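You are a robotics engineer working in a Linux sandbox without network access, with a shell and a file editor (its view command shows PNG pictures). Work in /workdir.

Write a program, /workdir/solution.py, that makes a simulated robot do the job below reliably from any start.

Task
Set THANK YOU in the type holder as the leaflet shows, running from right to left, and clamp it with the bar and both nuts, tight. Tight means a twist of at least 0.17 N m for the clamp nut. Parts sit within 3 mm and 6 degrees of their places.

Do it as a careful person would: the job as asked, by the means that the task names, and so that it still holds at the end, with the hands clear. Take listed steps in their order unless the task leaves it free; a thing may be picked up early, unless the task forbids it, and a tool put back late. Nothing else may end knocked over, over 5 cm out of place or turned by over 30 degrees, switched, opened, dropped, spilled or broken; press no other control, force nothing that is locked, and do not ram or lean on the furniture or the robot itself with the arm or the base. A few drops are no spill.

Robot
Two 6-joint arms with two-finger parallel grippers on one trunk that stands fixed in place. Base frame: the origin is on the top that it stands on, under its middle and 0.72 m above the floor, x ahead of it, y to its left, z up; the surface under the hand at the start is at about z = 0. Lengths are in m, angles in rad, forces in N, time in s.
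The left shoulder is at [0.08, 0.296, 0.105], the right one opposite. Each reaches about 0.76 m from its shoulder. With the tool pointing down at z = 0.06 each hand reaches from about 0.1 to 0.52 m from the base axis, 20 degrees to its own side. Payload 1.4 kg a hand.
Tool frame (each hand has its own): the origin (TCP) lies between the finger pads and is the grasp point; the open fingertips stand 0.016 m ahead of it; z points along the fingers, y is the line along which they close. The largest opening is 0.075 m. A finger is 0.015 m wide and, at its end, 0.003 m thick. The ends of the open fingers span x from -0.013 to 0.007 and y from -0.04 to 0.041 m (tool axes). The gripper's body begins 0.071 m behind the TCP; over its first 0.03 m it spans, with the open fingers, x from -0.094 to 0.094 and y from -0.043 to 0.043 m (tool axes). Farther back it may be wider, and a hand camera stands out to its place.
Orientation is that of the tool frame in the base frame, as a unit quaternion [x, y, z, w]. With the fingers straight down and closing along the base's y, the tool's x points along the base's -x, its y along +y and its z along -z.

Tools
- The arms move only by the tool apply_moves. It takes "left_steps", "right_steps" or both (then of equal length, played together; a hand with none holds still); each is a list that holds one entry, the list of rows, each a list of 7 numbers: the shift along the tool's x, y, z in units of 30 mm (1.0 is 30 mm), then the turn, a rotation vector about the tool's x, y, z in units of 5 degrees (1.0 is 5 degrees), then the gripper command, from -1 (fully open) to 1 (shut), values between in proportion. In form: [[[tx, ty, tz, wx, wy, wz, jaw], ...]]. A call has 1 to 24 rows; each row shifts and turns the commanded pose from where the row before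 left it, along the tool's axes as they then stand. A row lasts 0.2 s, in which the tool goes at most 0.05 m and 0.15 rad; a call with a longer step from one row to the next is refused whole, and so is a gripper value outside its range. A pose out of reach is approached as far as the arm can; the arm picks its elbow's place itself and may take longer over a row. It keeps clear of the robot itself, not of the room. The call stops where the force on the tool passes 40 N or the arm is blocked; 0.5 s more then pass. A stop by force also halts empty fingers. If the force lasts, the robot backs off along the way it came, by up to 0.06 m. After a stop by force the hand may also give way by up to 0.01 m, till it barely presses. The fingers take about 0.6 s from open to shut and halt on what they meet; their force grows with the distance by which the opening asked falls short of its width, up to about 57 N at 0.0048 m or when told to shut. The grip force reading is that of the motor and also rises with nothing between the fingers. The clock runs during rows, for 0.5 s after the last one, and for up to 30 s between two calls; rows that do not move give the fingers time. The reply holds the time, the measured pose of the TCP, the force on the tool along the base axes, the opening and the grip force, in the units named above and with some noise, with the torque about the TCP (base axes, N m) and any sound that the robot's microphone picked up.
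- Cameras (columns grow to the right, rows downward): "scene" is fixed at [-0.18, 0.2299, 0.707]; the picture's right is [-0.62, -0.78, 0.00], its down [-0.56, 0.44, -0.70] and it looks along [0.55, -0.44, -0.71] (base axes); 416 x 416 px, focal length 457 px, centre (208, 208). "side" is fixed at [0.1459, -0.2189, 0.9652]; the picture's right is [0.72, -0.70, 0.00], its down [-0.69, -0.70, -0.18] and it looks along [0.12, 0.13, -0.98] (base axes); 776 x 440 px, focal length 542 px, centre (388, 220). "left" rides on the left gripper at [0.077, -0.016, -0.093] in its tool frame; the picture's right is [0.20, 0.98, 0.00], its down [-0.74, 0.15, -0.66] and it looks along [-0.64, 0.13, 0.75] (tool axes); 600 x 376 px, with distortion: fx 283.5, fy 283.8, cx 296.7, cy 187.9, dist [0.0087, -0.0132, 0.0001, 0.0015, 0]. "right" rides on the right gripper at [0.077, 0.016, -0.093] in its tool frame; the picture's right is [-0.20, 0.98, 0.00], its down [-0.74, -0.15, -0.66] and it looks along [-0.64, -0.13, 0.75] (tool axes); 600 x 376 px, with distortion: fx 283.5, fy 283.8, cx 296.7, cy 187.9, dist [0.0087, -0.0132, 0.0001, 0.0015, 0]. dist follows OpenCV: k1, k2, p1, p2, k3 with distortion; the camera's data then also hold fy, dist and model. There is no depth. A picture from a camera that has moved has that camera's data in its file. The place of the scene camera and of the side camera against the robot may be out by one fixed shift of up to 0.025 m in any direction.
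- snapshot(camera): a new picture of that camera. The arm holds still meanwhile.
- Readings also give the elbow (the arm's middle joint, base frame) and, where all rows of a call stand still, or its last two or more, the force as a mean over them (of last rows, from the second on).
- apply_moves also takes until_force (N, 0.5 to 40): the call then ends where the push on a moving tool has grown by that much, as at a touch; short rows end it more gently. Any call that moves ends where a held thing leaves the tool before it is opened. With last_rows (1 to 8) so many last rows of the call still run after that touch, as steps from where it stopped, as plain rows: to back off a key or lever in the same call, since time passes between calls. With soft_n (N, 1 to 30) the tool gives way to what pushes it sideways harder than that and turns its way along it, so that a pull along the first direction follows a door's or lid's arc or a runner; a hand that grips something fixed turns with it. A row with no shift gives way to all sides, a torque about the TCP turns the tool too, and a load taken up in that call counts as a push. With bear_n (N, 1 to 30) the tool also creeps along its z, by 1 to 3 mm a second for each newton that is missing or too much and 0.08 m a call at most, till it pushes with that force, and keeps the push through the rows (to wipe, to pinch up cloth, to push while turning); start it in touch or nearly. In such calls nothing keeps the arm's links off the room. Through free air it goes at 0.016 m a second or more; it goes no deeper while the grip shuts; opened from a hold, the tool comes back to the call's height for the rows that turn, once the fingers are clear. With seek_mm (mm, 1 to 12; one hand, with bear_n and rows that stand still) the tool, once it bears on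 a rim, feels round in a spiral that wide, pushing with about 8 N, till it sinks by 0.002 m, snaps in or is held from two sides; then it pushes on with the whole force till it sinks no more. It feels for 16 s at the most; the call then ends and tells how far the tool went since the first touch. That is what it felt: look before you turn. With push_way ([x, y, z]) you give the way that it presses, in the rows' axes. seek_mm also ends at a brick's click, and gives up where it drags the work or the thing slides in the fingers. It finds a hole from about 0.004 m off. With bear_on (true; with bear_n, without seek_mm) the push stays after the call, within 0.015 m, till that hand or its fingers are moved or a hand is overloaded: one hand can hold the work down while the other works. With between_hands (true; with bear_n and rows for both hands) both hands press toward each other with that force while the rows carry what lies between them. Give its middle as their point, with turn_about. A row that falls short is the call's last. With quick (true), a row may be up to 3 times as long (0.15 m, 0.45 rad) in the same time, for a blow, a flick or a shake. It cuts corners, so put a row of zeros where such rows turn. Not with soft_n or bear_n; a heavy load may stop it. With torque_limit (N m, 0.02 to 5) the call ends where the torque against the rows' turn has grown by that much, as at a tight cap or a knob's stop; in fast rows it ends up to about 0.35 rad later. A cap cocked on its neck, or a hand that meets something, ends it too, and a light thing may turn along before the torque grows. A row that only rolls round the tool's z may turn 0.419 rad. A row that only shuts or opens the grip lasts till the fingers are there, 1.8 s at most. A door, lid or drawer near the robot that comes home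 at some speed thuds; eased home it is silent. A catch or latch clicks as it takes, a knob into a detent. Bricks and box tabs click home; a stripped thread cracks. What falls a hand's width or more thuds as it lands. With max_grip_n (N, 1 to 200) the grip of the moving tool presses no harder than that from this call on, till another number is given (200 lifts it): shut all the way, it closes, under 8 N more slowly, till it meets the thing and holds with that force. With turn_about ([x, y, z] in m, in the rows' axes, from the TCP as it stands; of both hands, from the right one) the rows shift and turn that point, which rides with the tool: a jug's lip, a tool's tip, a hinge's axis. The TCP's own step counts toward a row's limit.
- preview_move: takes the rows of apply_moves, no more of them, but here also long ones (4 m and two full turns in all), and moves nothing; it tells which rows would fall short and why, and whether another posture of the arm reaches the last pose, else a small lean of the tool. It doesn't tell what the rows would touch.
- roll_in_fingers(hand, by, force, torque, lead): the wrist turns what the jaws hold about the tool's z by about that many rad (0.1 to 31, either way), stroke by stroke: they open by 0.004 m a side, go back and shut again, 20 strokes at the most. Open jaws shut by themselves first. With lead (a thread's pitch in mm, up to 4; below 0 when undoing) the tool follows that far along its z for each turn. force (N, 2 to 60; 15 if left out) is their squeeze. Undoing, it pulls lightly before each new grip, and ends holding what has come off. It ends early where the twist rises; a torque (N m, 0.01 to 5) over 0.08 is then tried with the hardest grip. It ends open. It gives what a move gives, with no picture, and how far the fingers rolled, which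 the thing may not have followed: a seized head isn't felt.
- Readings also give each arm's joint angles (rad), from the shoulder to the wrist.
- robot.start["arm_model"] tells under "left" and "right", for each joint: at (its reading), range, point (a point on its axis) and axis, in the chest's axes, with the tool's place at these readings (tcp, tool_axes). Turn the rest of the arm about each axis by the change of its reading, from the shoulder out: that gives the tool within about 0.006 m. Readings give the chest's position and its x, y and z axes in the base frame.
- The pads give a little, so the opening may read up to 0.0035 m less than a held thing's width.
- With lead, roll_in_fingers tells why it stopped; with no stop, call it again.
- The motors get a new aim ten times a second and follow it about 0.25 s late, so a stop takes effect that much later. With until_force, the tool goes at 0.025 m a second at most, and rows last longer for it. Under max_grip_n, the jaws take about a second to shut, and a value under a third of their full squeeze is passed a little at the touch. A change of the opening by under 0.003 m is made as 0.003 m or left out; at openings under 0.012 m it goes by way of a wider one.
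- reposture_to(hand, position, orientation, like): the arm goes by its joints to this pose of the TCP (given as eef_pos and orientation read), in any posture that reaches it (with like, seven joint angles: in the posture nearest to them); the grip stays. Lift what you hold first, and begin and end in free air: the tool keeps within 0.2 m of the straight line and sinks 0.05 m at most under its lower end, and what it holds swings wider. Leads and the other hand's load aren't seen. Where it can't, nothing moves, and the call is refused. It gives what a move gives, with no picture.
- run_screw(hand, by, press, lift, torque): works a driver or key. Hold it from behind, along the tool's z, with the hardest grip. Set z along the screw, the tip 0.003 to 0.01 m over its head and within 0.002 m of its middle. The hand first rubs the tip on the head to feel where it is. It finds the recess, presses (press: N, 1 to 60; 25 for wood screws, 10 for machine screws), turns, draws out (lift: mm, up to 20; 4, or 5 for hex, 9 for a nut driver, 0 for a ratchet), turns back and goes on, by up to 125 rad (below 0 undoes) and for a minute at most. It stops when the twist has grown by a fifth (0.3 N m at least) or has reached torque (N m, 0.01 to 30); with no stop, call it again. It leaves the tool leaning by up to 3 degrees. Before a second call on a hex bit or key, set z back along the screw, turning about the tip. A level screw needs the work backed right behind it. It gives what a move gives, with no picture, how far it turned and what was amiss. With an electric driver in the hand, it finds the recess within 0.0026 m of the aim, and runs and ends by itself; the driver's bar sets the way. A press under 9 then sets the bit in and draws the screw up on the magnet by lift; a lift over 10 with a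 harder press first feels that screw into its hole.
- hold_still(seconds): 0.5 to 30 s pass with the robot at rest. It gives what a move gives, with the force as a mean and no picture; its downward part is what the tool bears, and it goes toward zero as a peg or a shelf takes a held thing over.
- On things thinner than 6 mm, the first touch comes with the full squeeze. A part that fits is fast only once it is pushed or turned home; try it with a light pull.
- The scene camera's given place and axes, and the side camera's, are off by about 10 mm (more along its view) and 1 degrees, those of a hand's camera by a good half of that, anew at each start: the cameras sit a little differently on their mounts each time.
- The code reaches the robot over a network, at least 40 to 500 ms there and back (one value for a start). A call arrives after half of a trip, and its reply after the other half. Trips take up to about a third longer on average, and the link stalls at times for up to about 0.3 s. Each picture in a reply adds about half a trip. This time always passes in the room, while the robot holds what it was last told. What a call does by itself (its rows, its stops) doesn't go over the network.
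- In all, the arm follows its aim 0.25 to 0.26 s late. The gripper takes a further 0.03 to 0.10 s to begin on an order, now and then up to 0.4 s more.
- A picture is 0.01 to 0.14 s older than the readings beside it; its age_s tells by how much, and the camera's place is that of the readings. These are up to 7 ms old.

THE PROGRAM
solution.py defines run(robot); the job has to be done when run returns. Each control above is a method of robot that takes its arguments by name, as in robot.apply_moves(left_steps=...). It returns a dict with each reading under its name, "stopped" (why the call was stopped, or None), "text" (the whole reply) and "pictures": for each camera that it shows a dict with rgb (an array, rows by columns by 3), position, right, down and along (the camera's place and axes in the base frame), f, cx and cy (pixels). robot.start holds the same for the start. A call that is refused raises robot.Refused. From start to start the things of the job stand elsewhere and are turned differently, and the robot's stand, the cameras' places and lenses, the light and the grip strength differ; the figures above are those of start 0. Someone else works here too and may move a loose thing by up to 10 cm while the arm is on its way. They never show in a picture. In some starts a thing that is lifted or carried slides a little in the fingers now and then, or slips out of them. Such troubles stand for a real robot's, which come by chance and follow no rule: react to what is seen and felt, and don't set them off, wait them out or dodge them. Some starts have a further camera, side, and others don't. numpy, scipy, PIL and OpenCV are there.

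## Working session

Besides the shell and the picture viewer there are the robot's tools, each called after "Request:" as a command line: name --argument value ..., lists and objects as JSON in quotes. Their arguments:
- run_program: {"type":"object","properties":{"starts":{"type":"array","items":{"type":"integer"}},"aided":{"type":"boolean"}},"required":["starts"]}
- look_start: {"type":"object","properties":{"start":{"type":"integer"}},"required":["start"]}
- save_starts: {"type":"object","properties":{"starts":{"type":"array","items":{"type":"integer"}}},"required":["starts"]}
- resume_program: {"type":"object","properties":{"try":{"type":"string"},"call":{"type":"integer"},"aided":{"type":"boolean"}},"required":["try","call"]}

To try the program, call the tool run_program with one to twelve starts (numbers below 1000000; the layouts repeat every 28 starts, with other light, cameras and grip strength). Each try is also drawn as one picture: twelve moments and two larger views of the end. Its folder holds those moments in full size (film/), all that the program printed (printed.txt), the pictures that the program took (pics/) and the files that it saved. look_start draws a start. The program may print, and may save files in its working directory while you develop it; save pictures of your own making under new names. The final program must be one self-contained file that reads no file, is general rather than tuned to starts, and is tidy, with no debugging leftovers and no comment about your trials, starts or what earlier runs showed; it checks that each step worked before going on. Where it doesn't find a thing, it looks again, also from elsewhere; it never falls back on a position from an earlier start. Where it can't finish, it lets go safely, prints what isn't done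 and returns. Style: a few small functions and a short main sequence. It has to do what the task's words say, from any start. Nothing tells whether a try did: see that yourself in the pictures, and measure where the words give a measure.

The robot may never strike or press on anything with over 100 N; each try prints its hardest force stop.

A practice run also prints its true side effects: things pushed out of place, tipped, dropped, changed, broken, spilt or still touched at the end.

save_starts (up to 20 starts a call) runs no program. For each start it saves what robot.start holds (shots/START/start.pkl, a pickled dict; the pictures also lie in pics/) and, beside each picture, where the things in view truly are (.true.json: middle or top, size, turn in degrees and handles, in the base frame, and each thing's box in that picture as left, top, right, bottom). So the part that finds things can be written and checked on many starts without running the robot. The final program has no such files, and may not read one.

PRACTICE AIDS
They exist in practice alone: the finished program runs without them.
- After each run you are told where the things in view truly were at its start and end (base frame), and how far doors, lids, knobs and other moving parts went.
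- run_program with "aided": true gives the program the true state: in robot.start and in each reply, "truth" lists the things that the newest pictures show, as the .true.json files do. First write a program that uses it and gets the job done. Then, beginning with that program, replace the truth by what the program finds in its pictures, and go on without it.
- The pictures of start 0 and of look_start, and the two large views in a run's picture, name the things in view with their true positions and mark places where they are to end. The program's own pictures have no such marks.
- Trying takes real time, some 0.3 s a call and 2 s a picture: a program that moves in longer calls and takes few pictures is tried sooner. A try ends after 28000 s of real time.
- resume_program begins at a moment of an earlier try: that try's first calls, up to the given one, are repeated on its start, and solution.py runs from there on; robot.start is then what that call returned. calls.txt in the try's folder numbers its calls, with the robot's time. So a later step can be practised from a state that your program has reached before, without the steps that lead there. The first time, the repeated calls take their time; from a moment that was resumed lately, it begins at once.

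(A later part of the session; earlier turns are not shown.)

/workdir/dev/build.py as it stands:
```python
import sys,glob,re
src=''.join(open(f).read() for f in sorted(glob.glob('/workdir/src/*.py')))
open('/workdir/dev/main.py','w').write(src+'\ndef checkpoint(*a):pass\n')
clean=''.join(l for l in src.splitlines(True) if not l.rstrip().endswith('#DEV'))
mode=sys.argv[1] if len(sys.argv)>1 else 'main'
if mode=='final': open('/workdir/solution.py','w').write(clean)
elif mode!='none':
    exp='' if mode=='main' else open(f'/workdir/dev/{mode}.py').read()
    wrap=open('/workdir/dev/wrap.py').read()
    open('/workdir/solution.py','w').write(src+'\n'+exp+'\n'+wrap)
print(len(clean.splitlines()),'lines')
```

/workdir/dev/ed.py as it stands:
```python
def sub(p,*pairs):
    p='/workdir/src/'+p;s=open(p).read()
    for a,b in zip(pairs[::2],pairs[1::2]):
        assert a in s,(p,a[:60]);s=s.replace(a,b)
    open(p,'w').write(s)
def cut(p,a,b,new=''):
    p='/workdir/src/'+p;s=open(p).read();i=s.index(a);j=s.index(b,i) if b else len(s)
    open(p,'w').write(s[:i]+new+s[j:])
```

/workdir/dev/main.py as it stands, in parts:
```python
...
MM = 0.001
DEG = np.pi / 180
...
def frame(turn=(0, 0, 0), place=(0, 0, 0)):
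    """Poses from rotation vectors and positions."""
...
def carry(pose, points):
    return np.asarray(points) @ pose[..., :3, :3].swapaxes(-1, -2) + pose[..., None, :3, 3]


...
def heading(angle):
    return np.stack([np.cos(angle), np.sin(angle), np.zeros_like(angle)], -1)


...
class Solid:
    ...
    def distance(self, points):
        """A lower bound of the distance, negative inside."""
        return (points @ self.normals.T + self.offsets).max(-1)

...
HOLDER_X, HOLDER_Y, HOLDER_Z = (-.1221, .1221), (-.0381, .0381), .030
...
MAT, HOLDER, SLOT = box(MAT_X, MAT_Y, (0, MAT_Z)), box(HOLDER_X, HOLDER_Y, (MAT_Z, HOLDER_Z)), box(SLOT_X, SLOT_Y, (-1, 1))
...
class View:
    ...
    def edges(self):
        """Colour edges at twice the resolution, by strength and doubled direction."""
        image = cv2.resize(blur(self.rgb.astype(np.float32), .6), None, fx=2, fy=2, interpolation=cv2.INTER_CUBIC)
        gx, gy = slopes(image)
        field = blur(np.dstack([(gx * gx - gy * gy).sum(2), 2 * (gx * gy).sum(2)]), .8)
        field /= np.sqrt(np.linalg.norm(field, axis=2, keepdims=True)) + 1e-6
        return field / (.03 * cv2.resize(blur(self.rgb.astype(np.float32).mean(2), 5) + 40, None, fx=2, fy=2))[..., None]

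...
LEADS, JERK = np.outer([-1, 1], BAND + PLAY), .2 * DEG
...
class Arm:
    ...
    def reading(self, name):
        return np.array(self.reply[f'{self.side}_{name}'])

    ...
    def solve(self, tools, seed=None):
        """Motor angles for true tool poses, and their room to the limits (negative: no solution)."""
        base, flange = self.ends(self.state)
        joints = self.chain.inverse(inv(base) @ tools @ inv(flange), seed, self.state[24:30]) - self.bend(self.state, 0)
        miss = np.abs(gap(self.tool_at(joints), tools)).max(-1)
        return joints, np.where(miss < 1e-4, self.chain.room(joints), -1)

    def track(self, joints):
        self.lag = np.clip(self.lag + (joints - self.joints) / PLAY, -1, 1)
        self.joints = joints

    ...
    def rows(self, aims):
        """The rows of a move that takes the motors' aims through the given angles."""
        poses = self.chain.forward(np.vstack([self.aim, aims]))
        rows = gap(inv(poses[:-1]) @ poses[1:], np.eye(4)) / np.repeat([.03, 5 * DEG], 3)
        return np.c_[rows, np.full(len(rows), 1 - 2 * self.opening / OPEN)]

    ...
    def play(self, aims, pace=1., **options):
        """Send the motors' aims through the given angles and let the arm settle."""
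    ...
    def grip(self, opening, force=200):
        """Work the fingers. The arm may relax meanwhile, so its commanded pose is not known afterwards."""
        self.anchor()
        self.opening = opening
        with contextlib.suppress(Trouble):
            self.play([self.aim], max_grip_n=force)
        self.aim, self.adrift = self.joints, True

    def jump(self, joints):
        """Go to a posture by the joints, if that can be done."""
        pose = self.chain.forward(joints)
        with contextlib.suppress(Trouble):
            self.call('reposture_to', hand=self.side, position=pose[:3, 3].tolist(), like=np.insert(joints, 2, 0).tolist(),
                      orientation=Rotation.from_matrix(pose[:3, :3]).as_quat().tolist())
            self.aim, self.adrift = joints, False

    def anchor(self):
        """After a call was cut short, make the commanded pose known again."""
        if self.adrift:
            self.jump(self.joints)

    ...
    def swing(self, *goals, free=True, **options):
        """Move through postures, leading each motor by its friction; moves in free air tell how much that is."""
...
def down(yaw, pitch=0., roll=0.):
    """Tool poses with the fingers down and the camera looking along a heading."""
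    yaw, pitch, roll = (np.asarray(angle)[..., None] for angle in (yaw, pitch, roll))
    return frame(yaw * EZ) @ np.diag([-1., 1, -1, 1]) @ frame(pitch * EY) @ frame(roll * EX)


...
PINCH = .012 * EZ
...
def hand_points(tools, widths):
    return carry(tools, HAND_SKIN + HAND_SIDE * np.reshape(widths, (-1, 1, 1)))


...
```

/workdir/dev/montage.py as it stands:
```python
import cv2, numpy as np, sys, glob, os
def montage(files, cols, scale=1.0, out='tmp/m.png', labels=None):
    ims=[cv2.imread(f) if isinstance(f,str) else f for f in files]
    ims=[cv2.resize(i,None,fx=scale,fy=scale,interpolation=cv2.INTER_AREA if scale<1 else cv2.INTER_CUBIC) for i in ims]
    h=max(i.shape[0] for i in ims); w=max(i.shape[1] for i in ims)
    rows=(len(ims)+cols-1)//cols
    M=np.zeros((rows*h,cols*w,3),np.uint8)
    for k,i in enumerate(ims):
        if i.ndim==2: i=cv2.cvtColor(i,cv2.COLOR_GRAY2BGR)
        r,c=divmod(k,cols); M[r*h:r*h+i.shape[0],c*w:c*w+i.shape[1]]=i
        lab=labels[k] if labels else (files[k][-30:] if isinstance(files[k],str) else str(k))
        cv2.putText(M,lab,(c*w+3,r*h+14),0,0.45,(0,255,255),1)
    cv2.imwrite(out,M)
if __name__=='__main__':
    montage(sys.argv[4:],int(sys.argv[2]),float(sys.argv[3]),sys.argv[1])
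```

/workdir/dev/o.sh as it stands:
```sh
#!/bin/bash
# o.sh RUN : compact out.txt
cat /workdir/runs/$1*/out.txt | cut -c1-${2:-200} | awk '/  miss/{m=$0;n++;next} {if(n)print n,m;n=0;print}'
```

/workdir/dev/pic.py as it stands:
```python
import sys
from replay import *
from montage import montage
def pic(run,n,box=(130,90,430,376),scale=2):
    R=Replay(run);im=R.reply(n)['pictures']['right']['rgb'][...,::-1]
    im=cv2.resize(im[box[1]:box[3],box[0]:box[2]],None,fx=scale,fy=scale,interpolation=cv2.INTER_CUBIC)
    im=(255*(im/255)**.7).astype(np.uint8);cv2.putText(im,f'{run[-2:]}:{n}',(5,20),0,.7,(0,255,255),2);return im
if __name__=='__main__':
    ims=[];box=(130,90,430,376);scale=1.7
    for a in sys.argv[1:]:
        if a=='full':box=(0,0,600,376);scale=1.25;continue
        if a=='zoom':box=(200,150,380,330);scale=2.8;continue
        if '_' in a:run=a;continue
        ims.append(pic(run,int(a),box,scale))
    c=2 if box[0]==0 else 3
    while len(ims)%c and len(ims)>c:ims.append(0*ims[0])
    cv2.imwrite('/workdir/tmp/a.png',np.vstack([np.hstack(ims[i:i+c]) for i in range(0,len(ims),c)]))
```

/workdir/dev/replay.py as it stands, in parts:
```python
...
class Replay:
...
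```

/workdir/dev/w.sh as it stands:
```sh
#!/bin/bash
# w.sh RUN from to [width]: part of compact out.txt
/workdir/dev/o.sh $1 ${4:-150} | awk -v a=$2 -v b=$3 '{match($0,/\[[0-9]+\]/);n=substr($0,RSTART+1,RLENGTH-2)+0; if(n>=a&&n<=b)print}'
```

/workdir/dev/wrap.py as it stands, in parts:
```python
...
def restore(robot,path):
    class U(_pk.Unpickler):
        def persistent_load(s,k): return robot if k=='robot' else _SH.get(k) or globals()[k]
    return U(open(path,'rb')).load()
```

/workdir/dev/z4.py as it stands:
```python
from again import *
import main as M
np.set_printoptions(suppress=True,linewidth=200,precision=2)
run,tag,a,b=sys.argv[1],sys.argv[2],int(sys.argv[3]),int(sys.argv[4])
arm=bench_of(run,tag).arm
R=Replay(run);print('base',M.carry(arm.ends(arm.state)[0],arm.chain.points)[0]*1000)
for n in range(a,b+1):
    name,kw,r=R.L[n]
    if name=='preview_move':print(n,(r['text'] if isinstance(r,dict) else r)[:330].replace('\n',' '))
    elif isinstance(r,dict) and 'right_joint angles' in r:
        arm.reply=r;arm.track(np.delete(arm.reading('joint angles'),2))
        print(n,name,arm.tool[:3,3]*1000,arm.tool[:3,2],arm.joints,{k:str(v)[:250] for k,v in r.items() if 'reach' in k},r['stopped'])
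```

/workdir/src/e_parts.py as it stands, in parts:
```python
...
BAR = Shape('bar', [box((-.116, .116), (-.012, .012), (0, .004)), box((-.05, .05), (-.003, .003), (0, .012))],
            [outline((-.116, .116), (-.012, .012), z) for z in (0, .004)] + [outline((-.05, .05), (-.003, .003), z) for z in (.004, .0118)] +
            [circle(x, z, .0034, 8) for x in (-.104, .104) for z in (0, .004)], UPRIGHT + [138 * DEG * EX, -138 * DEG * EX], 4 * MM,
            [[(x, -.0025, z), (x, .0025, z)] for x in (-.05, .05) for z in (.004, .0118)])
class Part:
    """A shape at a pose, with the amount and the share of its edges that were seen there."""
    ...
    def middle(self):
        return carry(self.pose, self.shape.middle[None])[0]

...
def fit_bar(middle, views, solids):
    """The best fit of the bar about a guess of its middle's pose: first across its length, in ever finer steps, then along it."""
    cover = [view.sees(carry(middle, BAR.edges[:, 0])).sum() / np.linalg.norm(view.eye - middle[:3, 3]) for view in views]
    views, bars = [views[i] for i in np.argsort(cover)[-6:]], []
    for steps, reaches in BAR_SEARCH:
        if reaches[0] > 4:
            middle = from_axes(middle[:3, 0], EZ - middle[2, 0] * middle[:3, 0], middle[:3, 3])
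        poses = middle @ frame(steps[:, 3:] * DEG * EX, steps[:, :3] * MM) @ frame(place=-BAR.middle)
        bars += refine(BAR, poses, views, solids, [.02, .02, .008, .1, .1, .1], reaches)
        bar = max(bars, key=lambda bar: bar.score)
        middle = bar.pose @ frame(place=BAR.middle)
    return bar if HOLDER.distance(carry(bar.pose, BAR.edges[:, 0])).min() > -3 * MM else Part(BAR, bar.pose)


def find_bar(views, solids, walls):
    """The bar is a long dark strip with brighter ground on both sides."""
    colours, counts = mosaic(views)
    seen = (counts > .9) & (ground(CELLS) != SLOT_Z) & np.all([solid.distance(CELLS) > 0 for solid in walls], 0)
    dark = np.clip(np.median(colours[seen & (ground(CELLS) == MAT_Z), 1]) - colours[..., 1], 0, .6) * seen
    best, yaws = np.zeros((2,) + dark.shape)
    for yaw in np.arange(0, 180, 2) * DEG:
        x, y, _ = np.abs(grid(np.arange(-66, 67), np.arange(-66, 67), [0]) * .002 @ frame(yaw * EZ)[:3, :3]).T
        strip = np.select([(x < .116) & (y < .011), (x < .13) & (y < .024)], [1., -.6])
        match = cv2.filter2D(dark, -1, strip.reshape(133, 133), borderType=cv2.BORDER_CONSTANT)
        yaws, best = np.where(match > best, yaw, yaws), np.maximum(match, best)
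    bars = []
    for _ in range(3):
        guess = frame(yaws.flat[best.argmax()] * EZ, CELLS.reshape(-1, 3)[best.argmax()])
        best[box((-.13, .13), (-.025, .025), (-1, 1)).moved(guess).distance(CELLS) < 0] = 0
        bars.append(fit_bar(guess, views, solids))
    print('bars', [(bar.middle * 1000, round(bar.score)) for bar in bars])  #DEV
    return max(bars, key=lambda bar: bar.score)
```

```bash
cd /workdir/dev; python3 - <<'E'
from ed import *
sub('e_parts.py','''    return bar if HOLDER.distance(carry(bar.pose, BAR.edges[:, 0])).min() > -3 * MM else Part(BAR, bar.pose)
''','''    return bar
''','''"""The bar is a long dark strip with brighter ground on both sides."""''','''"""The bar is a long dark strip with brighter ground on both sides, other than a wall of the holder."""''',
'''    return max(bars, key=lambda bar: bar.score)
''','''    return max(bars, key=lambda bar: (HOLDER.distance(bar.middle) > .01 or bar.middle[2] > HOLDER_Z, bar.score))
''')
E
grep -n "return max(bars\|bar = max(bars" ../src/e_parts.py; python3 build.py none; cd ..; python3 dev/z4.py 036_start99 10 590 680 2>&1 | cut -c1-330 | head -90
```

```text
313:        bar = max(bars, key=lambda bar: bar.score)
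335:    return max(bars, key=lambda bar: (HOLDER.distance(bar.middle) > .01 or bar.middle[2] > HOLDER_Z, bar.score))
1859 lines
base [ -94.81 -207.99   62.19]
591 every row is in reach
592 apply_moves [-103.32 -102.06   75.7 ] [ 0.07 -0.05 -1.  ] [ 1.13 -0.44  2.38  1.28  1.59 -0.54] {} None
594 right hand would fall short: row 5, 6, 7, 8, 9, 10, 11, 12, 13, 14, 15, 17 (row 5: the arm would meet the robot's body; short by 0.003 m and 0.122 rad; another posture of the arm reaches the last pose)
595 every row is in reach
596 apply_moves [-94.64 -89.69 102.59] [ 0.11 -0.2  -0.97] [ 0.79 -0.23  2.17  1.41  1.65  0.32] {} None
597 apply_moves [-101.92 -106.15   75.89] [ 0.21 -0.37 -0.9 ] [ 0.82 -0.15  2.27  1.43  1.74  0.92] {} None
599 every row is in reach
600 apply_moves [ -82.44 -122.22   73.32] [-0.04 -0.08 -1.  ] [ 0.48 -0.47  2.41  1.29  1.52  0.22] {} None
602 right hand would fall short: row 7, 8, 12 (row 7: the arm would meet the robot's body; short by 0.019 m and 0.0 rad; no clear posture reaches the last pose from here; it does with the tool turned by [-0.192, 0.175, 0.0] rad about the base axes)
603 right hand would fall short: row 7, 8 (row 7: the arm would meet the robot's body; short by 0.022 m and 0.0 rad; no clear posture reaches the last pose from here; it does with the tool turned by [-0.192, 0.175, 0.0] rad about the base axes)
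604 right hand would fall short: row 9, 10, 14 (row 9: the arm would meet the robot's body; short by 0.018 m and 0.0 rad; no clear posture reaches the last pose from here; it does with the tool turned by [-0.192, 0.175, 0.0] rad about the base axes)
605 right hand would fall short: row 12, 13 (row 12: the arm would meet the robot's body; short by 0.022 m and 0.0 rad; no clear posture reaches the last pose from here; it does with the tool turned by [-0.192, 0.175, 0.0] rad about the base axes)
606 right hand would fall short: row 13, 14 (row 13: the arm would meet the robot's body; short by 0.021 m and 0.0 rad; no clear posture reaches the last pose from here; it does with the tool turned by [-0.192, 0.175, 0.0] rad about the base axes)
607 right hand would fall short: row 7, 8 (row 7: the arm would meet the robot's body; short by 0.018 m and 0.0 rad; no clear posture reaches the last pose from here)
608 right hand would fall short: row 7, 8 (row 7: the arm would meet the robot's body; short by 0.018 m and 0.0 rad; no clear posture reaches the last pose from here)
609 right hand would fall short: row 9, 10 (row 9: the arm would meet the robot's body; short by 0.018 m and 0.0 rad; no clear posture reaches the last pose from here)
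610 right hand would fall short: row 11, 12 (row 11: the arm would meet the robot's body; short by 0.018 m and 0.0 rad; no clear posture reaches the last pose from here)
611 right hand would fall short: row 12, 13 (row 12: the arm would meet the robot's body; short by 0.018 m and 0.0 rad; no clear posture reaches the last pose from here)
612 right hand would fall short: row 11, 12, 15 (row 11: the arm would meet the robot's body; short by 0.015 m and 0.052 rad; no clear posture reaches the last pose from here)
613 right hand would fall short: row 12, 13, 16 (row 12: the arm would meet the robot's body; short by 0.015 m and 0.052 rad; no clear posture reaches the last pose from here)
614 right hand would fall short: row 15, 16, 19 (row 15: the arm would meet the robot's body; short by 0.014 m and 0.052 rad; no clear posture reaches the last pose from here)
615 right hand would fall short: row 16, 17, 20 (row 16: the arm would meet the robot's body; short by 0.012 m and 0.052 rad; no clear posture reaches the last pose from here)
616 right hand would fall short: row 16, 17, 18, 19, 20, 21, 22, 23, 24 (row 16: the arm would meet the robot's body; short by 0.012 m and 0.052 rad; no clear posture reaches the last pose from here)
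617 right hand would fall short: row 5, 6, 7, 8, 9, 10, 11, 12, 14, 15, 18 (row 5: the arm would meet the robot's body; short by 0.002 m and 0.122 rad; no clear posture reaches the last pose from here)
618 right hand would fall short: row 14, 15 (row 14: the arm would meet the robot's body; short by 0.013 m and 0.0 rad; no clear posture reaches the last pose from here)
619 right hand would fall short: row 15, 16 (row 15: the arm would meet the robot's body; short by 0.013 m and 0.0 rad; no clear posture reaches the last pose from here)
620 right hand would fall short: row 16, 17 (row 16: the arm would meet the robot's body; short by 0.012 m and 0.0 rad; no clear posture reaches the last pose from here)
621 right hand would fall short: row 16, 17, 18, 19, 20, 21, 22, 23, 24 (row 16: the arm would meet the robot's body; short by 0.012 m and 0.0 rad; no clear posture reaches the last pose from here)
622 right hand would fall short: row 2, 3, 4, 5, 6, 7, 8, 9, 10, 11, 12, 13, 14, 15, 16, 17, 18, 19, 20, 21, 22, 23, 24 (row 2: the arm would meet the robot's body; short by 0.001 m and 0.07 rad; no clear posture reaches the last pose from here)
623 right hand would fall short: row 16, 17, 18, 19, 20, 21, 22, 23, 24 (row 16: the arm would meet the robot's body; short by 0.016 m and 0.105 rad; no clear posture reaches the last pose from here)
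624 right hand would fall short: row 16, 17, 18, 19, 20, 21, 22, 23, 24 (row 16: the arm would meet the robot's body; short by 0.015 m and 0.105 rad; no clear posture reaches the last pose from here)
625 right hand would fall short: row 16, 17, 18, 19, 20, 21, 22, 23, 24 (row 16: the arm would meet the robot's body; short by 0.015 m and 0.105 rad; no clear posture reaches the last pose from here)
626 right hand would fall short: row 16, 17, 18, 19, 20, 21, 22, 23, 24 (row 16: the arm would meet the robot's body; short by 0.016 m and 0.105 rad; no clear posture reaches the last pose from here)
627 right hand would fall short: row 11, 12 (row 11: the arm would meet the robot's body; short by 0.027 m and 0.0 rad; no clear posture reaches the last pose from here)
628 right hand would fall short: row 11, 12 (row 11: the arm would meet the robot's body; short by 0.027 m and 0.0 rad; no clear posture reaches the last pose from here)
629 right hand would fall short: row 12, 13 (row 12: the arm would meet the robot's body; short by 0.026 m and 0.0 rad; no clear posture reaches the last pose from here)
630 right hand would fall short: row 13, 14 (row 13: the arm would meet the robot's body; short by 0.025 m and 0.0 rad; no clear posture reaches the last pose from here)
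631 right hand would fall short: row 16, 17 (row 16: the arm would meet the robot's body; short by 0.024 m and 0.0 rad; no clear posture reaches the last pose from here)
632 right hand would fall short: row 11, 12, 15 (row 11: the arm would meet the robot's body; short by 0.018 m and 0.105 rad; no clear posture reaches the last pose from here)
633 right hand would fall short: row 13, 14, 17 (row 13: the arm would meet the robot's body; short by 0.018 m and 0.105 rad; no clear posture reaches the last pose from here)
634 right hand would fall short: row 15, 16, 19 (row 15: the arm would meet the robot's body; short by 0.017 m and 0.105 rad; no clear posture reaches the last pose from here)
635 right hand would fall short: row 16, 17, 18, 19, 20, 21, 22, 23, 24 (row 16: the arm would meet the robot's body; short by 0.017 m and 0.105 rad; no clear posture reaches the last pose from here)
636 right hand would fall short: row 16, 17, 18, 19, 20, 21, 22, 23, 24 (row 16: the arm would meet the robot's body; short by 0.018 m and 0.105 rad; no clear posture reaches the last pose from here)
637 right hand would fall short: row 2, 3, 4, 5, 6, 7, 8, 9, 10, 11, 12, 13, 14, 15, 16, 17, 18, 19, 20, 21, 22, 23, 24 (row 2: the arm would meet the robot's body; short by 0.001 m and 0.052 rad; no clear posture reaches the last pose from here)
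638 right hand would fall short: row 16, 17, 18, 19, 20, 21, 22, 23, 24 (row 16: the arm would meet the robot's body; short by 0.016 m and 0.07 rad; no clear posture reaches the last pose from here)
639 right hand would fall short: row 16, 17, 18, 19, 20, 21, 22, 23, 24 (row 16: the arm would meet the robot's body; short by 0.016 m and 0.07 rad; no clear posture reaches the last pose from here)
640 right hand would fall short: row 16, 17, 18, 19, 20, 21, 22, 23, 24 (row 16: the arm would meet the robot's body; short by 0.016 m and 0.07 rad; no clear posture reaches the last pose from here)
641 right hand would fall short: row 16, 17, 18, 19, 20, 21, 22, 23, 24 (row 16: the arm would meet the robot's body; short by 0.015 m and 0.07 rad; no clear posture reaches the last pose from here)
642 right hand would fall short: row 3, 4, 5, 6, 7, 8, 9, 10, 11, 12, 13, 14, 15, 16, 17, 18, 19, 20, 21, 22, 23, 24 (row 3: the arm would meet the robot's body; short by 0.004 m and 0.297 rad; no clear posture reaches the last pose from here)
643 right hand would fall short: row 16, 17, 18, 19, 20, 21, 22, 23, 24 (row 16: the arm would meet the robot's body; short by 0.017 m and 0.035 rad; no clear posture reaches the last pose from here)
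644 right hand would fall short: row 16, 17, 18, 19, 20, 21, 22, 23, 24 (row 16: the arm would meet the robot's body; short by 0.017 m and 0.035 rad; no clear posture reaches the last pose from here)
645 right hand would fall short: row 16, 17, 18, 19, 20, 21, 22, 23, 24 (row 16: the arm would meet the robot's body; short by 0.017 m and 0.035 rad; no clear posture reaches the last pose from here)
646 right hand would fall short: row 16, 17, 18, 19, 20, 21, 22, 23, 24 (row 16: the arm would meet the robot's body; short by 0.017 m and 0.035 rad; no clear posture reaches the last pose from here)
647 right hand would fall short: row 8, 9, 13 (row 8: the arm would meet the robot's body; short by 0.016 m and 0.035 rad; no clear posture reaches the last pose from here)
648 right hand would fall short: row 9, 10, 14 (row 9: the arm would meet the robot's body; short by 0.017 m and 0.035 rad; no clear posture reaches the last pose from here)
649 right hand would fall short: row 12, 13, 17 (row 12: the arm would meet the robot's body; short by 0.016 m and 0.035 rad; no clear posture reaches the last pose from here)
650 right hand would fall short: row 15, 16, 20 (row 15: the arm would meet the robot's body; short by 0.015 m and 0.035 rad; no clear posture reaches the last pose from here)
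651 right hand would fall short: row 16, 17, 18, 20, 21, 23, 24 (row 16: the arm would meet the robot's body; short by 0.014 m and 0.035 rad; no clear posture reaches the last pose from here)
652 right hand would fall short: row 3, 4, 5, 6, 7, 8, 9, 10, 11, 12, 13, 14, 15, 16, 17, 18, 19, 20, 21, 22, 23, 24 (row 3: the arm would meet the robot's body; short by 0.004 m and 0.297 rad; no clear posture reaches the last pose from here)
653 right hand would fall short: row 16, 17, 18, 19, 20, 21, 22, 23, 24 (row 16: the arm would meet the robot's body; short by 0.02 m and 0.087 rad; no clear posture reaches the last pose from here)
654 right hand would fall short: row 16, 17, 18, 19, 20, 21, 22, 23, 24 (row 16: the arm would meet the robot's body; short by 0.02 m and 0.087 rad; no clear posture reaches the last pose from here)
655 right hand would fall short: row 16, 17, 18, 19, 20, 21, 22, 23, 24 (row 16: the arm would meet the robot's body; short by 0.019 m and 0.087 rad; no clear posture reaches the last pose from here)
656 right hand would fall short: row 16, 17, 18, 19, 20, 21, 22, 23, 24 (row 16: the arm would meet the robot's body; short by 0.018 m and 0.087 rad; no clear posture reaches the last pose from here)
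657 right hand would fall short: row 13, 14, 17 (row 13: the arm would meet the robot's body; short by 0.012 m and 0.07 rad; no clear posture reaches the last pose from here)
658 right hand would fall short: row 13, 14, 17 (row 13: the arm would meet the robot's body; short by 0.012 m and 0.07 rad; no clear posture reaches the last pose from here)
659 right hand would fall short: row 15, 16, 19 (row 15: the arm would meet the robot's body; short by 0.01 m and 0.052 rad; no clear posture reaches the last pose from here)
660 right hand would fall short: row 17, 18, 19, 20, 21, 22, 23, 24 (row 17: the arm would meet the robot's body; short by 0.031 m and 0.035 rad; no clear posture reaches the last pose from here)
661 right hand would fall short: row 16, 17, 18, 19, 20, 21, 22, 23, 24 (row 16: the arm would meet the robot's body; short by 0.007 m and 0.035 rad; no clear posture reaches the last pose from here)
662 right hand would fall short: row 10, 11, 14 (row 10: the arm would meet the robot's body; short by 0.018 m and 0.087 rad; no clear posture reaches the last pose from here)
663 right hand would fall short: row 11, 12, 15 (row 11: the arm would meet the robot's body; short by 0.018 m and 0.087 rad; no clear posture reaches the last pose from here)
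664 right hand would fall short: row 15, 16, 19 (row 15: the arm would meet the robot's body; short by 0.017 m and 0.087 rad; no clear posture reaches the last pose from here)
665 right hand would fall short: row 16, 17, 20 (row 16: the arm would meet the robot's body; short by 0.016 m and 0.087 rad; no clear posture reaches the last pose from here)
666 right hand would fall short: row 16, 17, 18, 19, 20, 21, 22, 23, 24 (row 16: the arm would meet the robot's body; short by 0.016 m and 0.087 rad; no clear posture reaches the last pose from here)
667 right hand would fall short: row 4, 5, 6, 7, 8, 9, 10, 11, 12, 14, 15, 19 (row 4: the arm would meet the robot's body; short by 0.002 m and 0.087 rad; no clear posture reaches the last pose from here)
668 right hand would fall short: row 15 (row 15: the arm would meet the robot's body; short by 0.031 m and 0.035 rad; no clear posture reaches the last pose from here)
669 right hand would fall short: row 17, 21 (row 17: the arm would meet the robot's body; short by 0.028 m and 0.035 rad; no clear posture reaches the last pose from here)
670 right hand would fall short: row 17, 20, 21, 22, 23, 24 (row 17: the arm would meet the robot's body; short by 0.028 m and 0.035 rad; no clear posture reaches the last pose from here)
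671 right hand would fall short: row 17, 18, 19, 20, 21, 22, 23, 24 (row 17: the arm would meet the robot's body; short by 0.031 m and 0.035 rad; no clear posture reaches the last pose from here)
672 right hand would fall short: row 11, 12, 13 (row 11: the arm would meet the robot's body; short by 0.01 m and 0.0 rad; no clear posture reaches the last pose from here)
673 right hand would fall short: row 11, 12, 13 (row 11: the arm would meet the robot's body; short by 0.008 m and 0.0 rad; no clear posture reaches the last pose from here)
674 right hand would fall short: row 13, 14, 15 (row 13: the arm would meet the robot's body; short by 0.008 m and 0.0 rad; no clear posture reaches the last pose from here)
675 right hand would fall short: row 15, 16, 17 (row 15: the arm would meet the robot's body; short by 0.008 m and 0.0 rad; no clear posture reaches the last pose from here)
676 right hand would fall short: row 15, 16, 17, 18, 19, 20, 21, 22, 23, 24 (row 15: the arm would meet the robot's body; short by 0.009 m and 0.0 rad; no clear posture reaches the last pose from here)
677 right hand would fall short: row 10, 11 (row 10: the arm would meet the robot's body; short by 0.022 m and 0.0 rad; no clear posture reaches the last pose from here)
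678 right hand would fall short: row 10, 11 (row 10: the arm would meet the robot's body; short by 0.023 m and 0.0 rad; no clear posture reaches the last pose from here)
679 right hand would fall short: row 11, 12 (row 11: the arm would meet the robot's body; short by 0.022 m and 0.0 rad; no clear posture reaches the last pose from here)
680 right hand would fall short: row 12, 13 (row 12: the arm would meet the robot's body; short by 0.022 m and 0.0 rad; no clear posture reaches the last pose from here)
```

```bash
cd /workdir; dev/w.sh 036_start99 590 3000 150 | grep -v ' step' | head -60; python3 dev/z4.py 036_start99 10 680 2400 2>&1 | grep -v "would fall short" | cut -c1-200 | head -70; cat dev/z15.py
```

```text
[590] sight U [-0.    0.2  -0.03  0.03  0.02  1.28] 32 0.69 0.67
[590] CHECKPOINT 10 call 590 t 1139.9
[601] examine True spacer spacer [-104.53 -124.21   10.35] 0 89 0.78 3
[601] plan spacer 36 15.8 way 7 16 10.9 tool z [ 0.02 -0.26 -0.96] [ 3.04 -1.08 23.06]
[799] seat_type: there is no way to a pose
[811] examine True spacer spacer [-104.53 -124.28   10.45] 0 83 0.75 3
[811] plan spacer 36 22.9 way 11 16 17.7 tool z [-0.01 -0.55 -0.83] [ 6.    2.14 25.99]
[928] seat_type: right hand out of reach, approached as far as the arm can
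[941] examine True spacer spacer [-104.55 -124.23   10.36] 0 86 0.76 3
[941] plan spacer 36 29.4 way 11 16 24.2 tool z [-0.02 -0.55 -0.83] [ 6.   -2.86 25.99]
[1137] seat_type: there is no way to a pose
[1149] examine True spacer spacer [-104.58 -124.2    10.26] 0 82 0.75 3
[1149] plan spacer 36 39.4 way 11 16 34.2 tool z [-0.02 -0.55 -0.83] [ 6.   -2.86 25.99]
[1349] seat_type: there is no way to a pose
[1361] plan spacer 36 45.8 way 11 16 40.6 tool z [ 0.42 -0.36 -0.83] [ 6.    7.86 25.99]
[1511] seat_type: right hand out of reach, approached as far as the arm can
[1527] plan spacer 36 53.6 way 11 16 48.4 tool z [ 0.42 -0.36 -0.83] [ 6.    2.86 25.99]
[1785] seat_type: right hand out of reach, approached as far as the arm can
[1801] plan spacer 36 59.1 way 11 16 53.9 tool z [ 0.42 -0.36 -0.83] [ 6.    7.86 25.99]
[1885] seat_type: right hand out of reach, approached as far as the arm can
[1901] plan spacer 36 65.9 way 11 16 60.8 tool z [ 0.42 -0.36 -0.83] [ 6.    7.86 25.99]
[2197] seat_type: right hand out of reach, approached as far as the arm can
[2205] Stopped, as right hand out of reach, approached as far as the arm can. Not done: the spacer at place 11 from the right, the bar, the right nut,
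base [ -94.81 -207.99   62.19]
800 apply_moves [ -82.02 -122.8    88.73] [-0.04 -0.07 -1.  ] [ 0.47 -0.49  2.35  1.36  1.52  0.21] {} None
801 every row is in reach
802 apply_moves [ -82.65 -121.48   74.85] [-0.04 -0.08 -1.  ] [ 0.49 -0.46  2.4   1.3   1.52  0.22] {} None
804 every row is in reach
805 apply_moves [ -92.93 -113.34   76.75] [-0.08 -0.42 -0.9 ] [ 0.43 -0.2   2.31  1.48  1.62  1.2 ] {} None
808 every row is in reach
809 apply_moves [-90.23 -99.66 103.01] [ 0.02 -0.13 -0.99] [ 0.69 -0.35  2.23  1.39  1.57  0.22] {} None
810 apply_moves [-102.12 -104.44   75.13] [ 0.07 -0.06 -1.  ] [ 1.12 -0.45  2.38  1.28  1.58 -0.54] {} None
927 every row is in reach
928 apply_moves [-107.76 -119.89   76.57] [-0.1  -0.33 -0.94] [ 0.58 -0.23  2.33  1.39  1.51  0.55] {'right hand out of reach, approached as far as the arm can': "row 21 (row 21: the arm would meet th
929 reposture_to [-107.43 -119.1    76.14] [-0.1  -0.32 -0.94] [ 0.58 -0.23  2.33  1.38  1.51  0.55] {} None
930 apply_moves [-107.27 -120.82   91.26] [-0.1  -0.32 -0.94] [ 0.57 -0.26  2.29  1.45  1.51  0.55] {} None
931 every row is in reach
932 apply_moves [ -83.21 -121.91   74.77] [-0.04 -0.08 -1.  ] [ 0.48 -0.47  2.4   1.3   1.53  0.23] {} None
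934 every row is in reach
935 apply_moves [ -92.35 -112.02   75.14] [-0.08 -0.42 -0.9 ] [ 0.43 -0.19  2.31  1.47  1.62  1.21] {} None
938 every row is in reach
939 apply_moves [-90.49 -97.4  104.24] [ 0.02 -0.12 -0.99] [ 0.7  -0.35  2.22  1.39  1.57  0.18] {} None
940 apply_moves [-101.88 -103.29   76.42] [ 0.07 -0.06 -1.  ] [ 1.11 -0.44  2.38  1.28  1.58 -0.54] {} None
1138 apply_moves [-101.05 -105.29   88.23] [ 0.07 -0.05 -1.  ] [ 1.11 -0.46  2.34  1.33  1.59 -0.54] {} None
1139 every row is in reach
1140 apply_moves [-103.84 -101.99   74.85] [ 0.06 -0.05 -1.  ] [ 1.13 -0.44  2.38  1.27  1.58 -0.54] {} None
1143 every row is in reach
1144 apply_moves [-95.9  -91.37 102.27] [ 0.11 -0.2  -0.97] [ 0.79 -0.24  2.18  1.41  1.65  0.33] {} None
1145 apply_moves [-101.96 -106.8    74.53] [ 0.21 -0.37 -0.9 ] [ 0.82 -0.15  2.27  1.42  1.74  0.92] {} None
1147 every row is in reach
1148 apply_moves [ -83.74 -123.42   74.39] [-0.04 -0.08 -1.  ] [ 0.48 -0.47  2.41  1.3   1.52  0.23] {} None
1350 apply_moves [ -84.31 -123.94   88.26] [-0.04 -0.07 -1.  ] [ 0.48 -0.5   2.36  1.36  1.52  0.23] {} None
1351 every row is in reach
1352 apply_moves [ -83.88 -122.26   75.42] [-0.04 -0.08 -1.  ] [ 0.5  -0.47  2.4   1.3   1.53  0.22] {} None
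1354 every row is in reach
1355 apply_moves [ -90.51 -123.68   90.63] [-0.05 -0.15 -0.99] [ 0.46 -0.44  2.34  1.41  1.55  0.5 ] {'right hand out of reach, approached as far as the arm can': "row 7 (row 7: the arm would meet the
1359 every row is in reach
1361 apply_moves [ -90.77 -124.06   90.77] [-0.05 -0.15 -0.99] [ 0.46 -0.44  2.34  1.41  1.55  0.51] {'right hand out of reach, approached as far as the arm can': "row 1 (row 1: the arm would meet the
1509 every row is in reach
1511 apply_moves [ -90.77 -124.06   90.77] [-0.05 -0.15 -0.99] [ 0.46 -0.44  2.34  1.41  1.55  0.51] {'right hand out of reach, approached as far as the arm can': "row 1 (row 1: the arm would meet the
1513 apply_moves [ -90.77 -124.06   90.77] [-0.05 -0.15 -0.99] [ 0.46 -0.44  2.34  1.41  1.55  0.51] {'right hand out of reach, approached as far as the arm can': "row 1 (row 1: the arm would meet the
1515 every row is in reach
1517 apply_moves [ -90.77 -124.06   90.77] [-0.05 -0.15 -0.99] [ 0.46 -0.44  2.34  1.41  1.55  0.51] {'right hand out of reach, approached as far as the arm can': "row 1 (row 1: the arm would meet the
1519 every row is in reach
1521 apply_moves [ -90.77 -124.06   90.77] [-0.05 -0.15 -0.99] [ 0.46 -0.44  2.34  1.41  1.55  0.51] {'right hand out of reach, approached as far as the arm can': "row 1 (row 1: the arm would meet the
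1525 every row is in reach
1527 apply_moves [ -90.77 -124.06   90.77] [-0.05 -0.15 -0.99] [ 0.46 -0.44  2.34  1.41  1.55  0.51] {'right hand out of reach, approached as far as the arm can': "row 1 (row 1: the arm would meet the
1783 every row is in reach
1785 apply_moves [ -90.77 -124.06   90.77] [-0.05 -0.15 -0.99] [ 0.46 -0.44  2.34  1.41  1.55  0.51] {'right hand out of reach, approached as far as the arm can': "row 1 (row 1: the arm would meet the
1787 apply_moves [ -90.77 -124.06   90.77] [-0.05 -0.15 -0.99] [ 0.46 -0.44  2.34  1.41  1.55  0.51] {'right hand out of reach, approached as far as the arm can': "row 1 (row 1: the arm would meet the
1789 every row is in reach
1791 apply_moves [ -90.77 -124.06   90.77] [-0.05 -0.15 -0.99] [ 0.46 -0.44  2.34  1.41  1.55  0.51] {'right hand out of reach, approached as far as the arm can': "row 1 (row 1: the arm would meet the
1793 every row is in reach
1795 apply_moves [ -90.77 -124.06   90.77] [-0.05 -0.15 -0.99] [ 0.46 -0.44  2.34  1.41  1.55  0.51] {'right hand out of reach, approached as far as the arm can': "row 1 (row 1: the arm would meet the
1799 every row is in reach
1801 apply_moves [ -90.77 -124.06   90.77] [-0.05 -0.15 -0.99] [ 0.46 -0.44  2.34  1.41  1.55  0.51] {'right hand out of reach, approached as far as the arm can': "row 1 (row 1: the arm would meet the
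1883 every row is in reach
1885 apply_moves [ -90.77 -124.06   90.77] [-0.05 -0.15 -0.99] [ 0.46 -0.44  2.34  1.41  1.55  0.51] {'right hand out of reach, approached as far as the arm can': "row 1 (row 1: the arm would meet the
1887 apply_moves [ -90.77 -124.06   90.77] [-0.05 -0.15 -0.99] [ 0.46 -0.44  2.34  1.41  1.55  0.51] {'right hand out of reach, approached as far as the arm can': "row 1 (row 1: the arm would meet the
1889 every row is in reach
1891 apply_moves [ -90.77 -124.06   90.77] [-0.05 -0.15 -0.99] [ 0.46 -0.44  2.34  1.41  1.55  0.51] {'right hand out of reach, approached as far as the arm can': "row 1 (row 1: the arm would meet the
1893 every row is in reach
1895 apply_moves [ -90.77 -124.06   90.77] [-0.05 -0.15 -0.99] [ 0.46 -0.44  2.34  1.41  1.55  0.51] {'right hand out of reach, approached as far as the arm can': "row 1 (row 1: the arm would meet the
1899 every row is in reach
1901 apply_moves [ -90.77 -124.06   90.77] [-0.05 -0.15 -0.99] [ 0.46 -0.44  2.34  1.41  1.55  0.51] {'right hand out of reach, approached as far as the arm can': "row 1 (row 1: the arm would meet the
2195 every row is in reach
2197 apply_moves [ -90.61 -123.58   91.13] [-0.04 -0.15 -0.99] [ 0.46 -0.44  2.34  1.41  1.55  0.51] {'right hand out of reach, approached as far as the arm can': "row 1 (row 1: the arm would meet the
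2199 apply_moves [ -90.61 -123.58   91.13] [-0.04 -0.15 -0.99] [ 0.46 -0.44  2.34  1.41  1.55  0.51] {'right hand out of reach, approached as far as the arm can': "row 1 (row 1: the arm would meet the
2201 apply_moves [ -90.61 -123.58   91.13] [-0.04 -0.15 -0.99] [ 0.46 -0.44  2.34  1.41  1.55  0.51] {'right hand out of reach, approached as far as the arm can': "row 1 (row 1: the arm would meet the
2203 every row is in reach
2205 apply_moves [ -90.61 -123.58   91.13] [-0.04 -0.15 -0.99] [ 0.46 -0.44  2.34  1.41  1.55  0.51] {'right hand out of reach, approached as far as the arm can': "row 1 (row 1: the arm would meet the
Traceback (most recent call last):
  File "/workdir/dev/z4.py", line 8, in <module>
from again import *
from main import *
import time
np.set_printoptions(suppress=True,linewidth=200,precision=2)
goals=frame([[0 * EX, 15 * DEG * EX]], [ROW_X[10], np.mean(SLOT_Y), SLOT_Z])
for run,tag,at in (('035_start71',0,(-.105,-.124,0)),('034_start83',10,(-.179,-.095,0)),('035_start60',0,(-.152,-.2,0)),('034_start72',6,(-.107,-.2,0))):
    b=bench_of(run,tag);part=min(b.loose,key=lambda p:apart(p.middle,at));arm=b.arm;b.spoilt=[]
    print(run,part.middle*1000)
    t=time.time();p=Plan(b,part,goals)
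    A,O,G,W=p.first_grips(True);print(time.time()-t)
    for a,o,g,w in list(zip(A,O,G,W))[:8]:
        T=part.pose@a;print('  ',round(w*1000),round(o*1000),np.degrees(gap(inv(g)@a,np.eye(4))[3:]).round(),T[:3,3]*1000,T[:3,2],*arm.solve(T))
```

```bash
cd /workdir; cat dev/exp5.py dev/exp6.py | head -60; python3 - <<'E'
import sys; sys.path.insert(0,'dev')
from replay import *
R=Replay('036_start99')
for n in (1355,1356,1357,1358,1360,1361):
    name,kw,r=R.L[n];print(n,name,(r if isinstance(r,str) else r.get('text',''))[:100], {k:v for k,v in r.items() if 'reach' in k} if isinstance(r,dict) else r[100:400])
E
```

```text
VARIANTS=dict(A=[(3,-3.5,12),(-2,-3.5,12),(-1.5,-4,0),(-.5,-8.5,0)],B=[(3,-4.5,14),(-4,-5,14),(-4.5,-5,0),(-3,-8.5,0)],C=[(3,-4,8),(-5,-6,8),(-3,-8.5,0)],
 D=[(3,-5,10),(-7,-6,10),(-7,-6,3),(-3,-9,0)],E=[(3,-4,12),(-7,-5,10),(-7,-6,-2),(-4,-9,-1)],F=[(3,-4,8),(-9,-7,5),(-5,-9,-1)])
def seat_type(bench, index):
    arm, x = bench.arm, ROW_X[index]
    goal = fetch(bench, ROW[index], frame([[0 * EX, 15 * DEG * EX]], [x, np.mean(SLOT_Y), SLOT_Z]))
    def pose(along_slot, off_wall, over_rim, tilt=0):
        foot = np.array([x, SLOT_Y[0], HOLDER_Z]) + MM * np.array([along_slot, off_wall, over_rim])
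        return frame(tilt * DEG * EX, foot) @ frame(place=.0115 * EY)
    def move(*steps):
        for step in steps:
            arm.follow(pose(*step) @ bench.grip)
            print(' step', step, gap(bench.carried, pose(*step)) * np.repeat([1000, 57.3], 3), arm.reading('ft_force'))
    side=-6
    carry_over(bench, pose(-6, 3, 3, 14)[None], .015)
    for k,name in enumerate(list(np.random.default_rng(index).permutation(list(VARIANTS)))+list('DEDEDE')):
        V=VARIANTS[name]
        if k==0:check_hold(bench)
        arm.reach(pose(-6, 3, 3, V[0][2]) @ bench.grip, CLOSELY)
        check_hold(bench)
        move(*[(side,*s) for s in V])
        ok=bench.carried[2, 3] < HOLDER_Z - .004
        print('RESULT',name,int(ok),index,round(bench.carried[2,3]*1000,1))
        if ok and k>=5:break
        move((side, 0, 8))
    move((3, 0, -8), (0, 0, -11))
    part = let_go(bench, goal)
    bench.sight(part, look(arm))
    bench.accept(part)
def run(robot):
    arm, views = prepare(robot);bench = Bench(arm);bench.survey(views)
    for i in range(8):
        checkpoint(bench,i);attempt(seat_type,bench,i)
    print('DONE')
def run(robot):
    arm, views = prepare(robot);bench = Bench(arm);bench.survey(views);checkpoint(bench,0)
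    rng=np.random.default_rng(int(abs(arm.state[6])*1e7));N=6000
    base=arm.ends(arm.state)[0];foot=arm.chain.points[0]*(1-EZ)
    ang=rng.uniform(-.3,1.9,N);r=np.where(ang>1.2,rng.uniform(.07,.33,N),rng.uniform(.07,.2,N))
    P=carry(base,foot+heading(ang)*r[:,None]);P[:,2]=rng.uniform(.012,.08,N)
    lean=rng.uniform(0,55,N)[:,None]*DEG*heading(rng.uniform(0,6.3,N))
    tools=frame(lean,P)@down(rng.uniform(0,6.3,N))
    joints,room=arm.solve(tools)
    pts=hand_points(tools,np.full(N,.028))
    d=np.min([s.distance(pts).min(1) for s in furniture(arm)],0)
    ok=np.flatnonzero((room>.02)&(pts[...,2].min(1)>0)&(d>-.03)&(d<.05))[:700]
    arm.grip(.028);arm.anchor();res=[]
    for i in ok:
        q=joints[i];safe=np.r_[min(q[0],1.1),.2,1.7,1.2,1.57,q[5]]
        try:text=robot.preview_move(right_steps=[arm.rows([safe,(safe+q)/2,q]).tolist()])['text']
        except robot.Refused as e:text='REF '+str(e)
        res.append((q,tools[i],text))
    _pk.dump(res,open('prev.pkl','wb'))
    print('DONE',len(res))
1355 apply_moves time_s: 1531.3
left_eef_pos: [0.1052, 0.5454, 0.3245]
left_orientation: [-0.61, 0.711, 0.22, 0.273]
 {'right hand out of reach, approached as far as the arm can': "row 7 (row 7: the arm would meet the robot's body; short by 0.001 m and 0.07 rad)"}
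1356 reposture_to it found no way there; nothing moved 
1357 preview_move right hand would fall short: row 8, 9, 10, 11, 12, 13, 14, 15, 17 (row 8: the arm would meet the rob {}
1358 reposture_to it found no way there; nothing moved 
1360 reposture_to it found no way there; nothing moved 
1361 apply_moves time_s: 1533.8
left_eef_pos: [0.1052, 0.5454, 0.3245]
left_orientation: [-0.61, 0.711, 0.22, 0.273]
 {'right hand out of reach, approached as far as the arm can': "row 1 (row 1: the arm would meet the robot's body; short by 0.005 m and 0.035 rad)"}
```

```bash
cd /workdir; python3 dev/pic.py 036_start99 full 593 598 601 803
```

```text
(no output)
```

View /workdir/tmp/a.png

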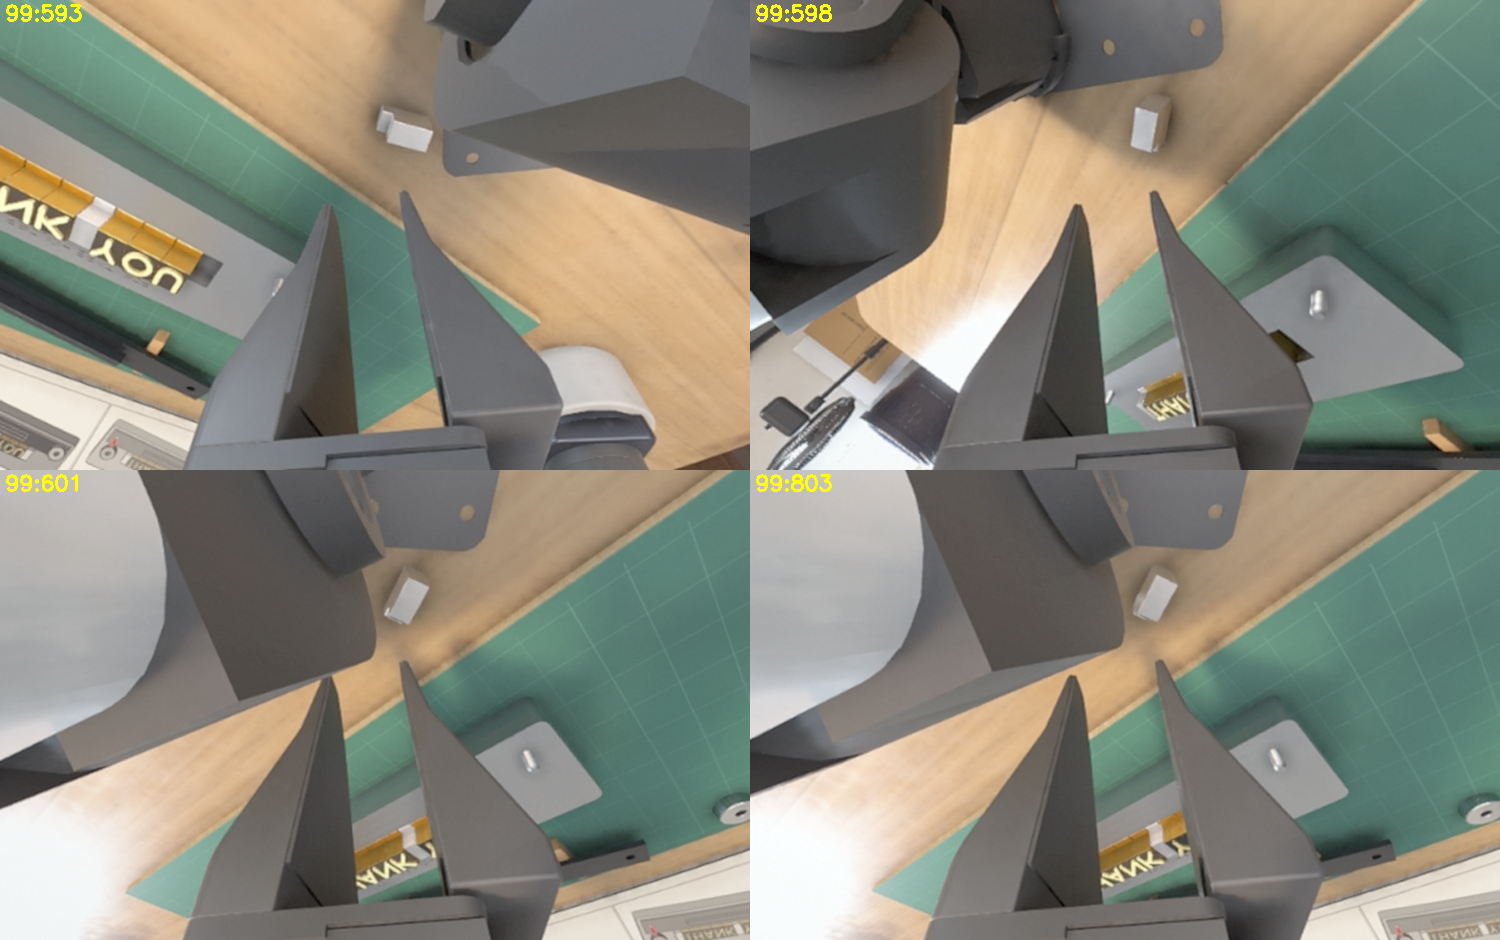

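```bash
cd /workdir/dev; cat > exp7.py <<'E'
def run(robot):
    bench=restore(robot,'/workdir/runs/036_start99/state_10.pkl');arm=bench.arm
    arm.reply=robot.start;arm.track(np.delete(arm.reading('joint angles'),2));arm.adrift=True;arm.aim=arm.joints;arm.leads=LEADS
    home=np.array([.6,.1,1.8,1.3,1.57,0.]);arm.jump(home)
    rng=np.random.default_rng(1);N=20000
    P=np.array([-.1045,-.120,.02])+rng.uniform(-1,1,(N,3))*[.018,.018,.012]
    lean=rng.uniform(0,55,N)[:,None]*DEG*heading(rng.uniform(0,6.3,N))
    tools=frame(lean,P)@down(rng.uniform(0,6.3,N))@frame(place=-PINCH)
    joints,room=arm.solve(tools)
    lim=np.minimum(joints-arm.chain.limits[:,0],arm.chain.limits[:,1]-joints).min(1)
    ok=np.flatnonzero((room>-.05)&(lim>.01)&(hand_points(tools,np.full(N,.02))[...,2].min(1)>0))[:1300]
    res=[];print(len(ok))
    for k,i in enumerate(ok):
        if k%650==0:arm.grip((.026,.014)[k//650]);arm.jump(home)
        arm.opening=(.026,.014)[k%2]
        q=joints[i];safe=np.r_[min(q[0],1.1),.2,1.7,1.2,1.57,q[5]]
        try:text=robot.preview_move(right_steps=[arm.rows([safe,(safe+q)/2,q]).tolist()])['text']
        except robot.Refused as e:text='REF '+str(e)
        res.append((q,tools[i],text,arm.width,arm.opening))
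    _pk.dump(res,open('prev.pkl','wb'))
    for k in range(10):
        q=np.array([.46,-.44,2.34,1.41,1.55,.5])+rng.normal(0,1,6)*[.2,.05,0,.03,.1,.3]
        arm.jump(home)
        try:arm.swing(q-[0,0,.3,0,0,0],q+[0,0,.3,0,0,0],pace=(1,.3)[k%2],free=False)
        except Trouble as t:print('cut',arm.joints,arm.chain.room(arm.joints))
        arm.anchor();print(' adrift',arm.adrift)
        if arm.adrift:
            for d in (.03,.08,.2):
                arm.jump(arm.joints-[0,0,d,0,0,0]);print('  jump',d,arm.adrift,arm.joints)
                if not arm.adrift:break
        if arm.adrift:
            try:arm.play([arm.joints-[0,0,.12,0,0,0]])
            except Trouble as t:print('  cut again')
            arm.anchor();print('  row',arm.adrift,arm.joints)
    print('DONE',len(res))
E
python3 build.py exp7
```

```text
1859 lines
```

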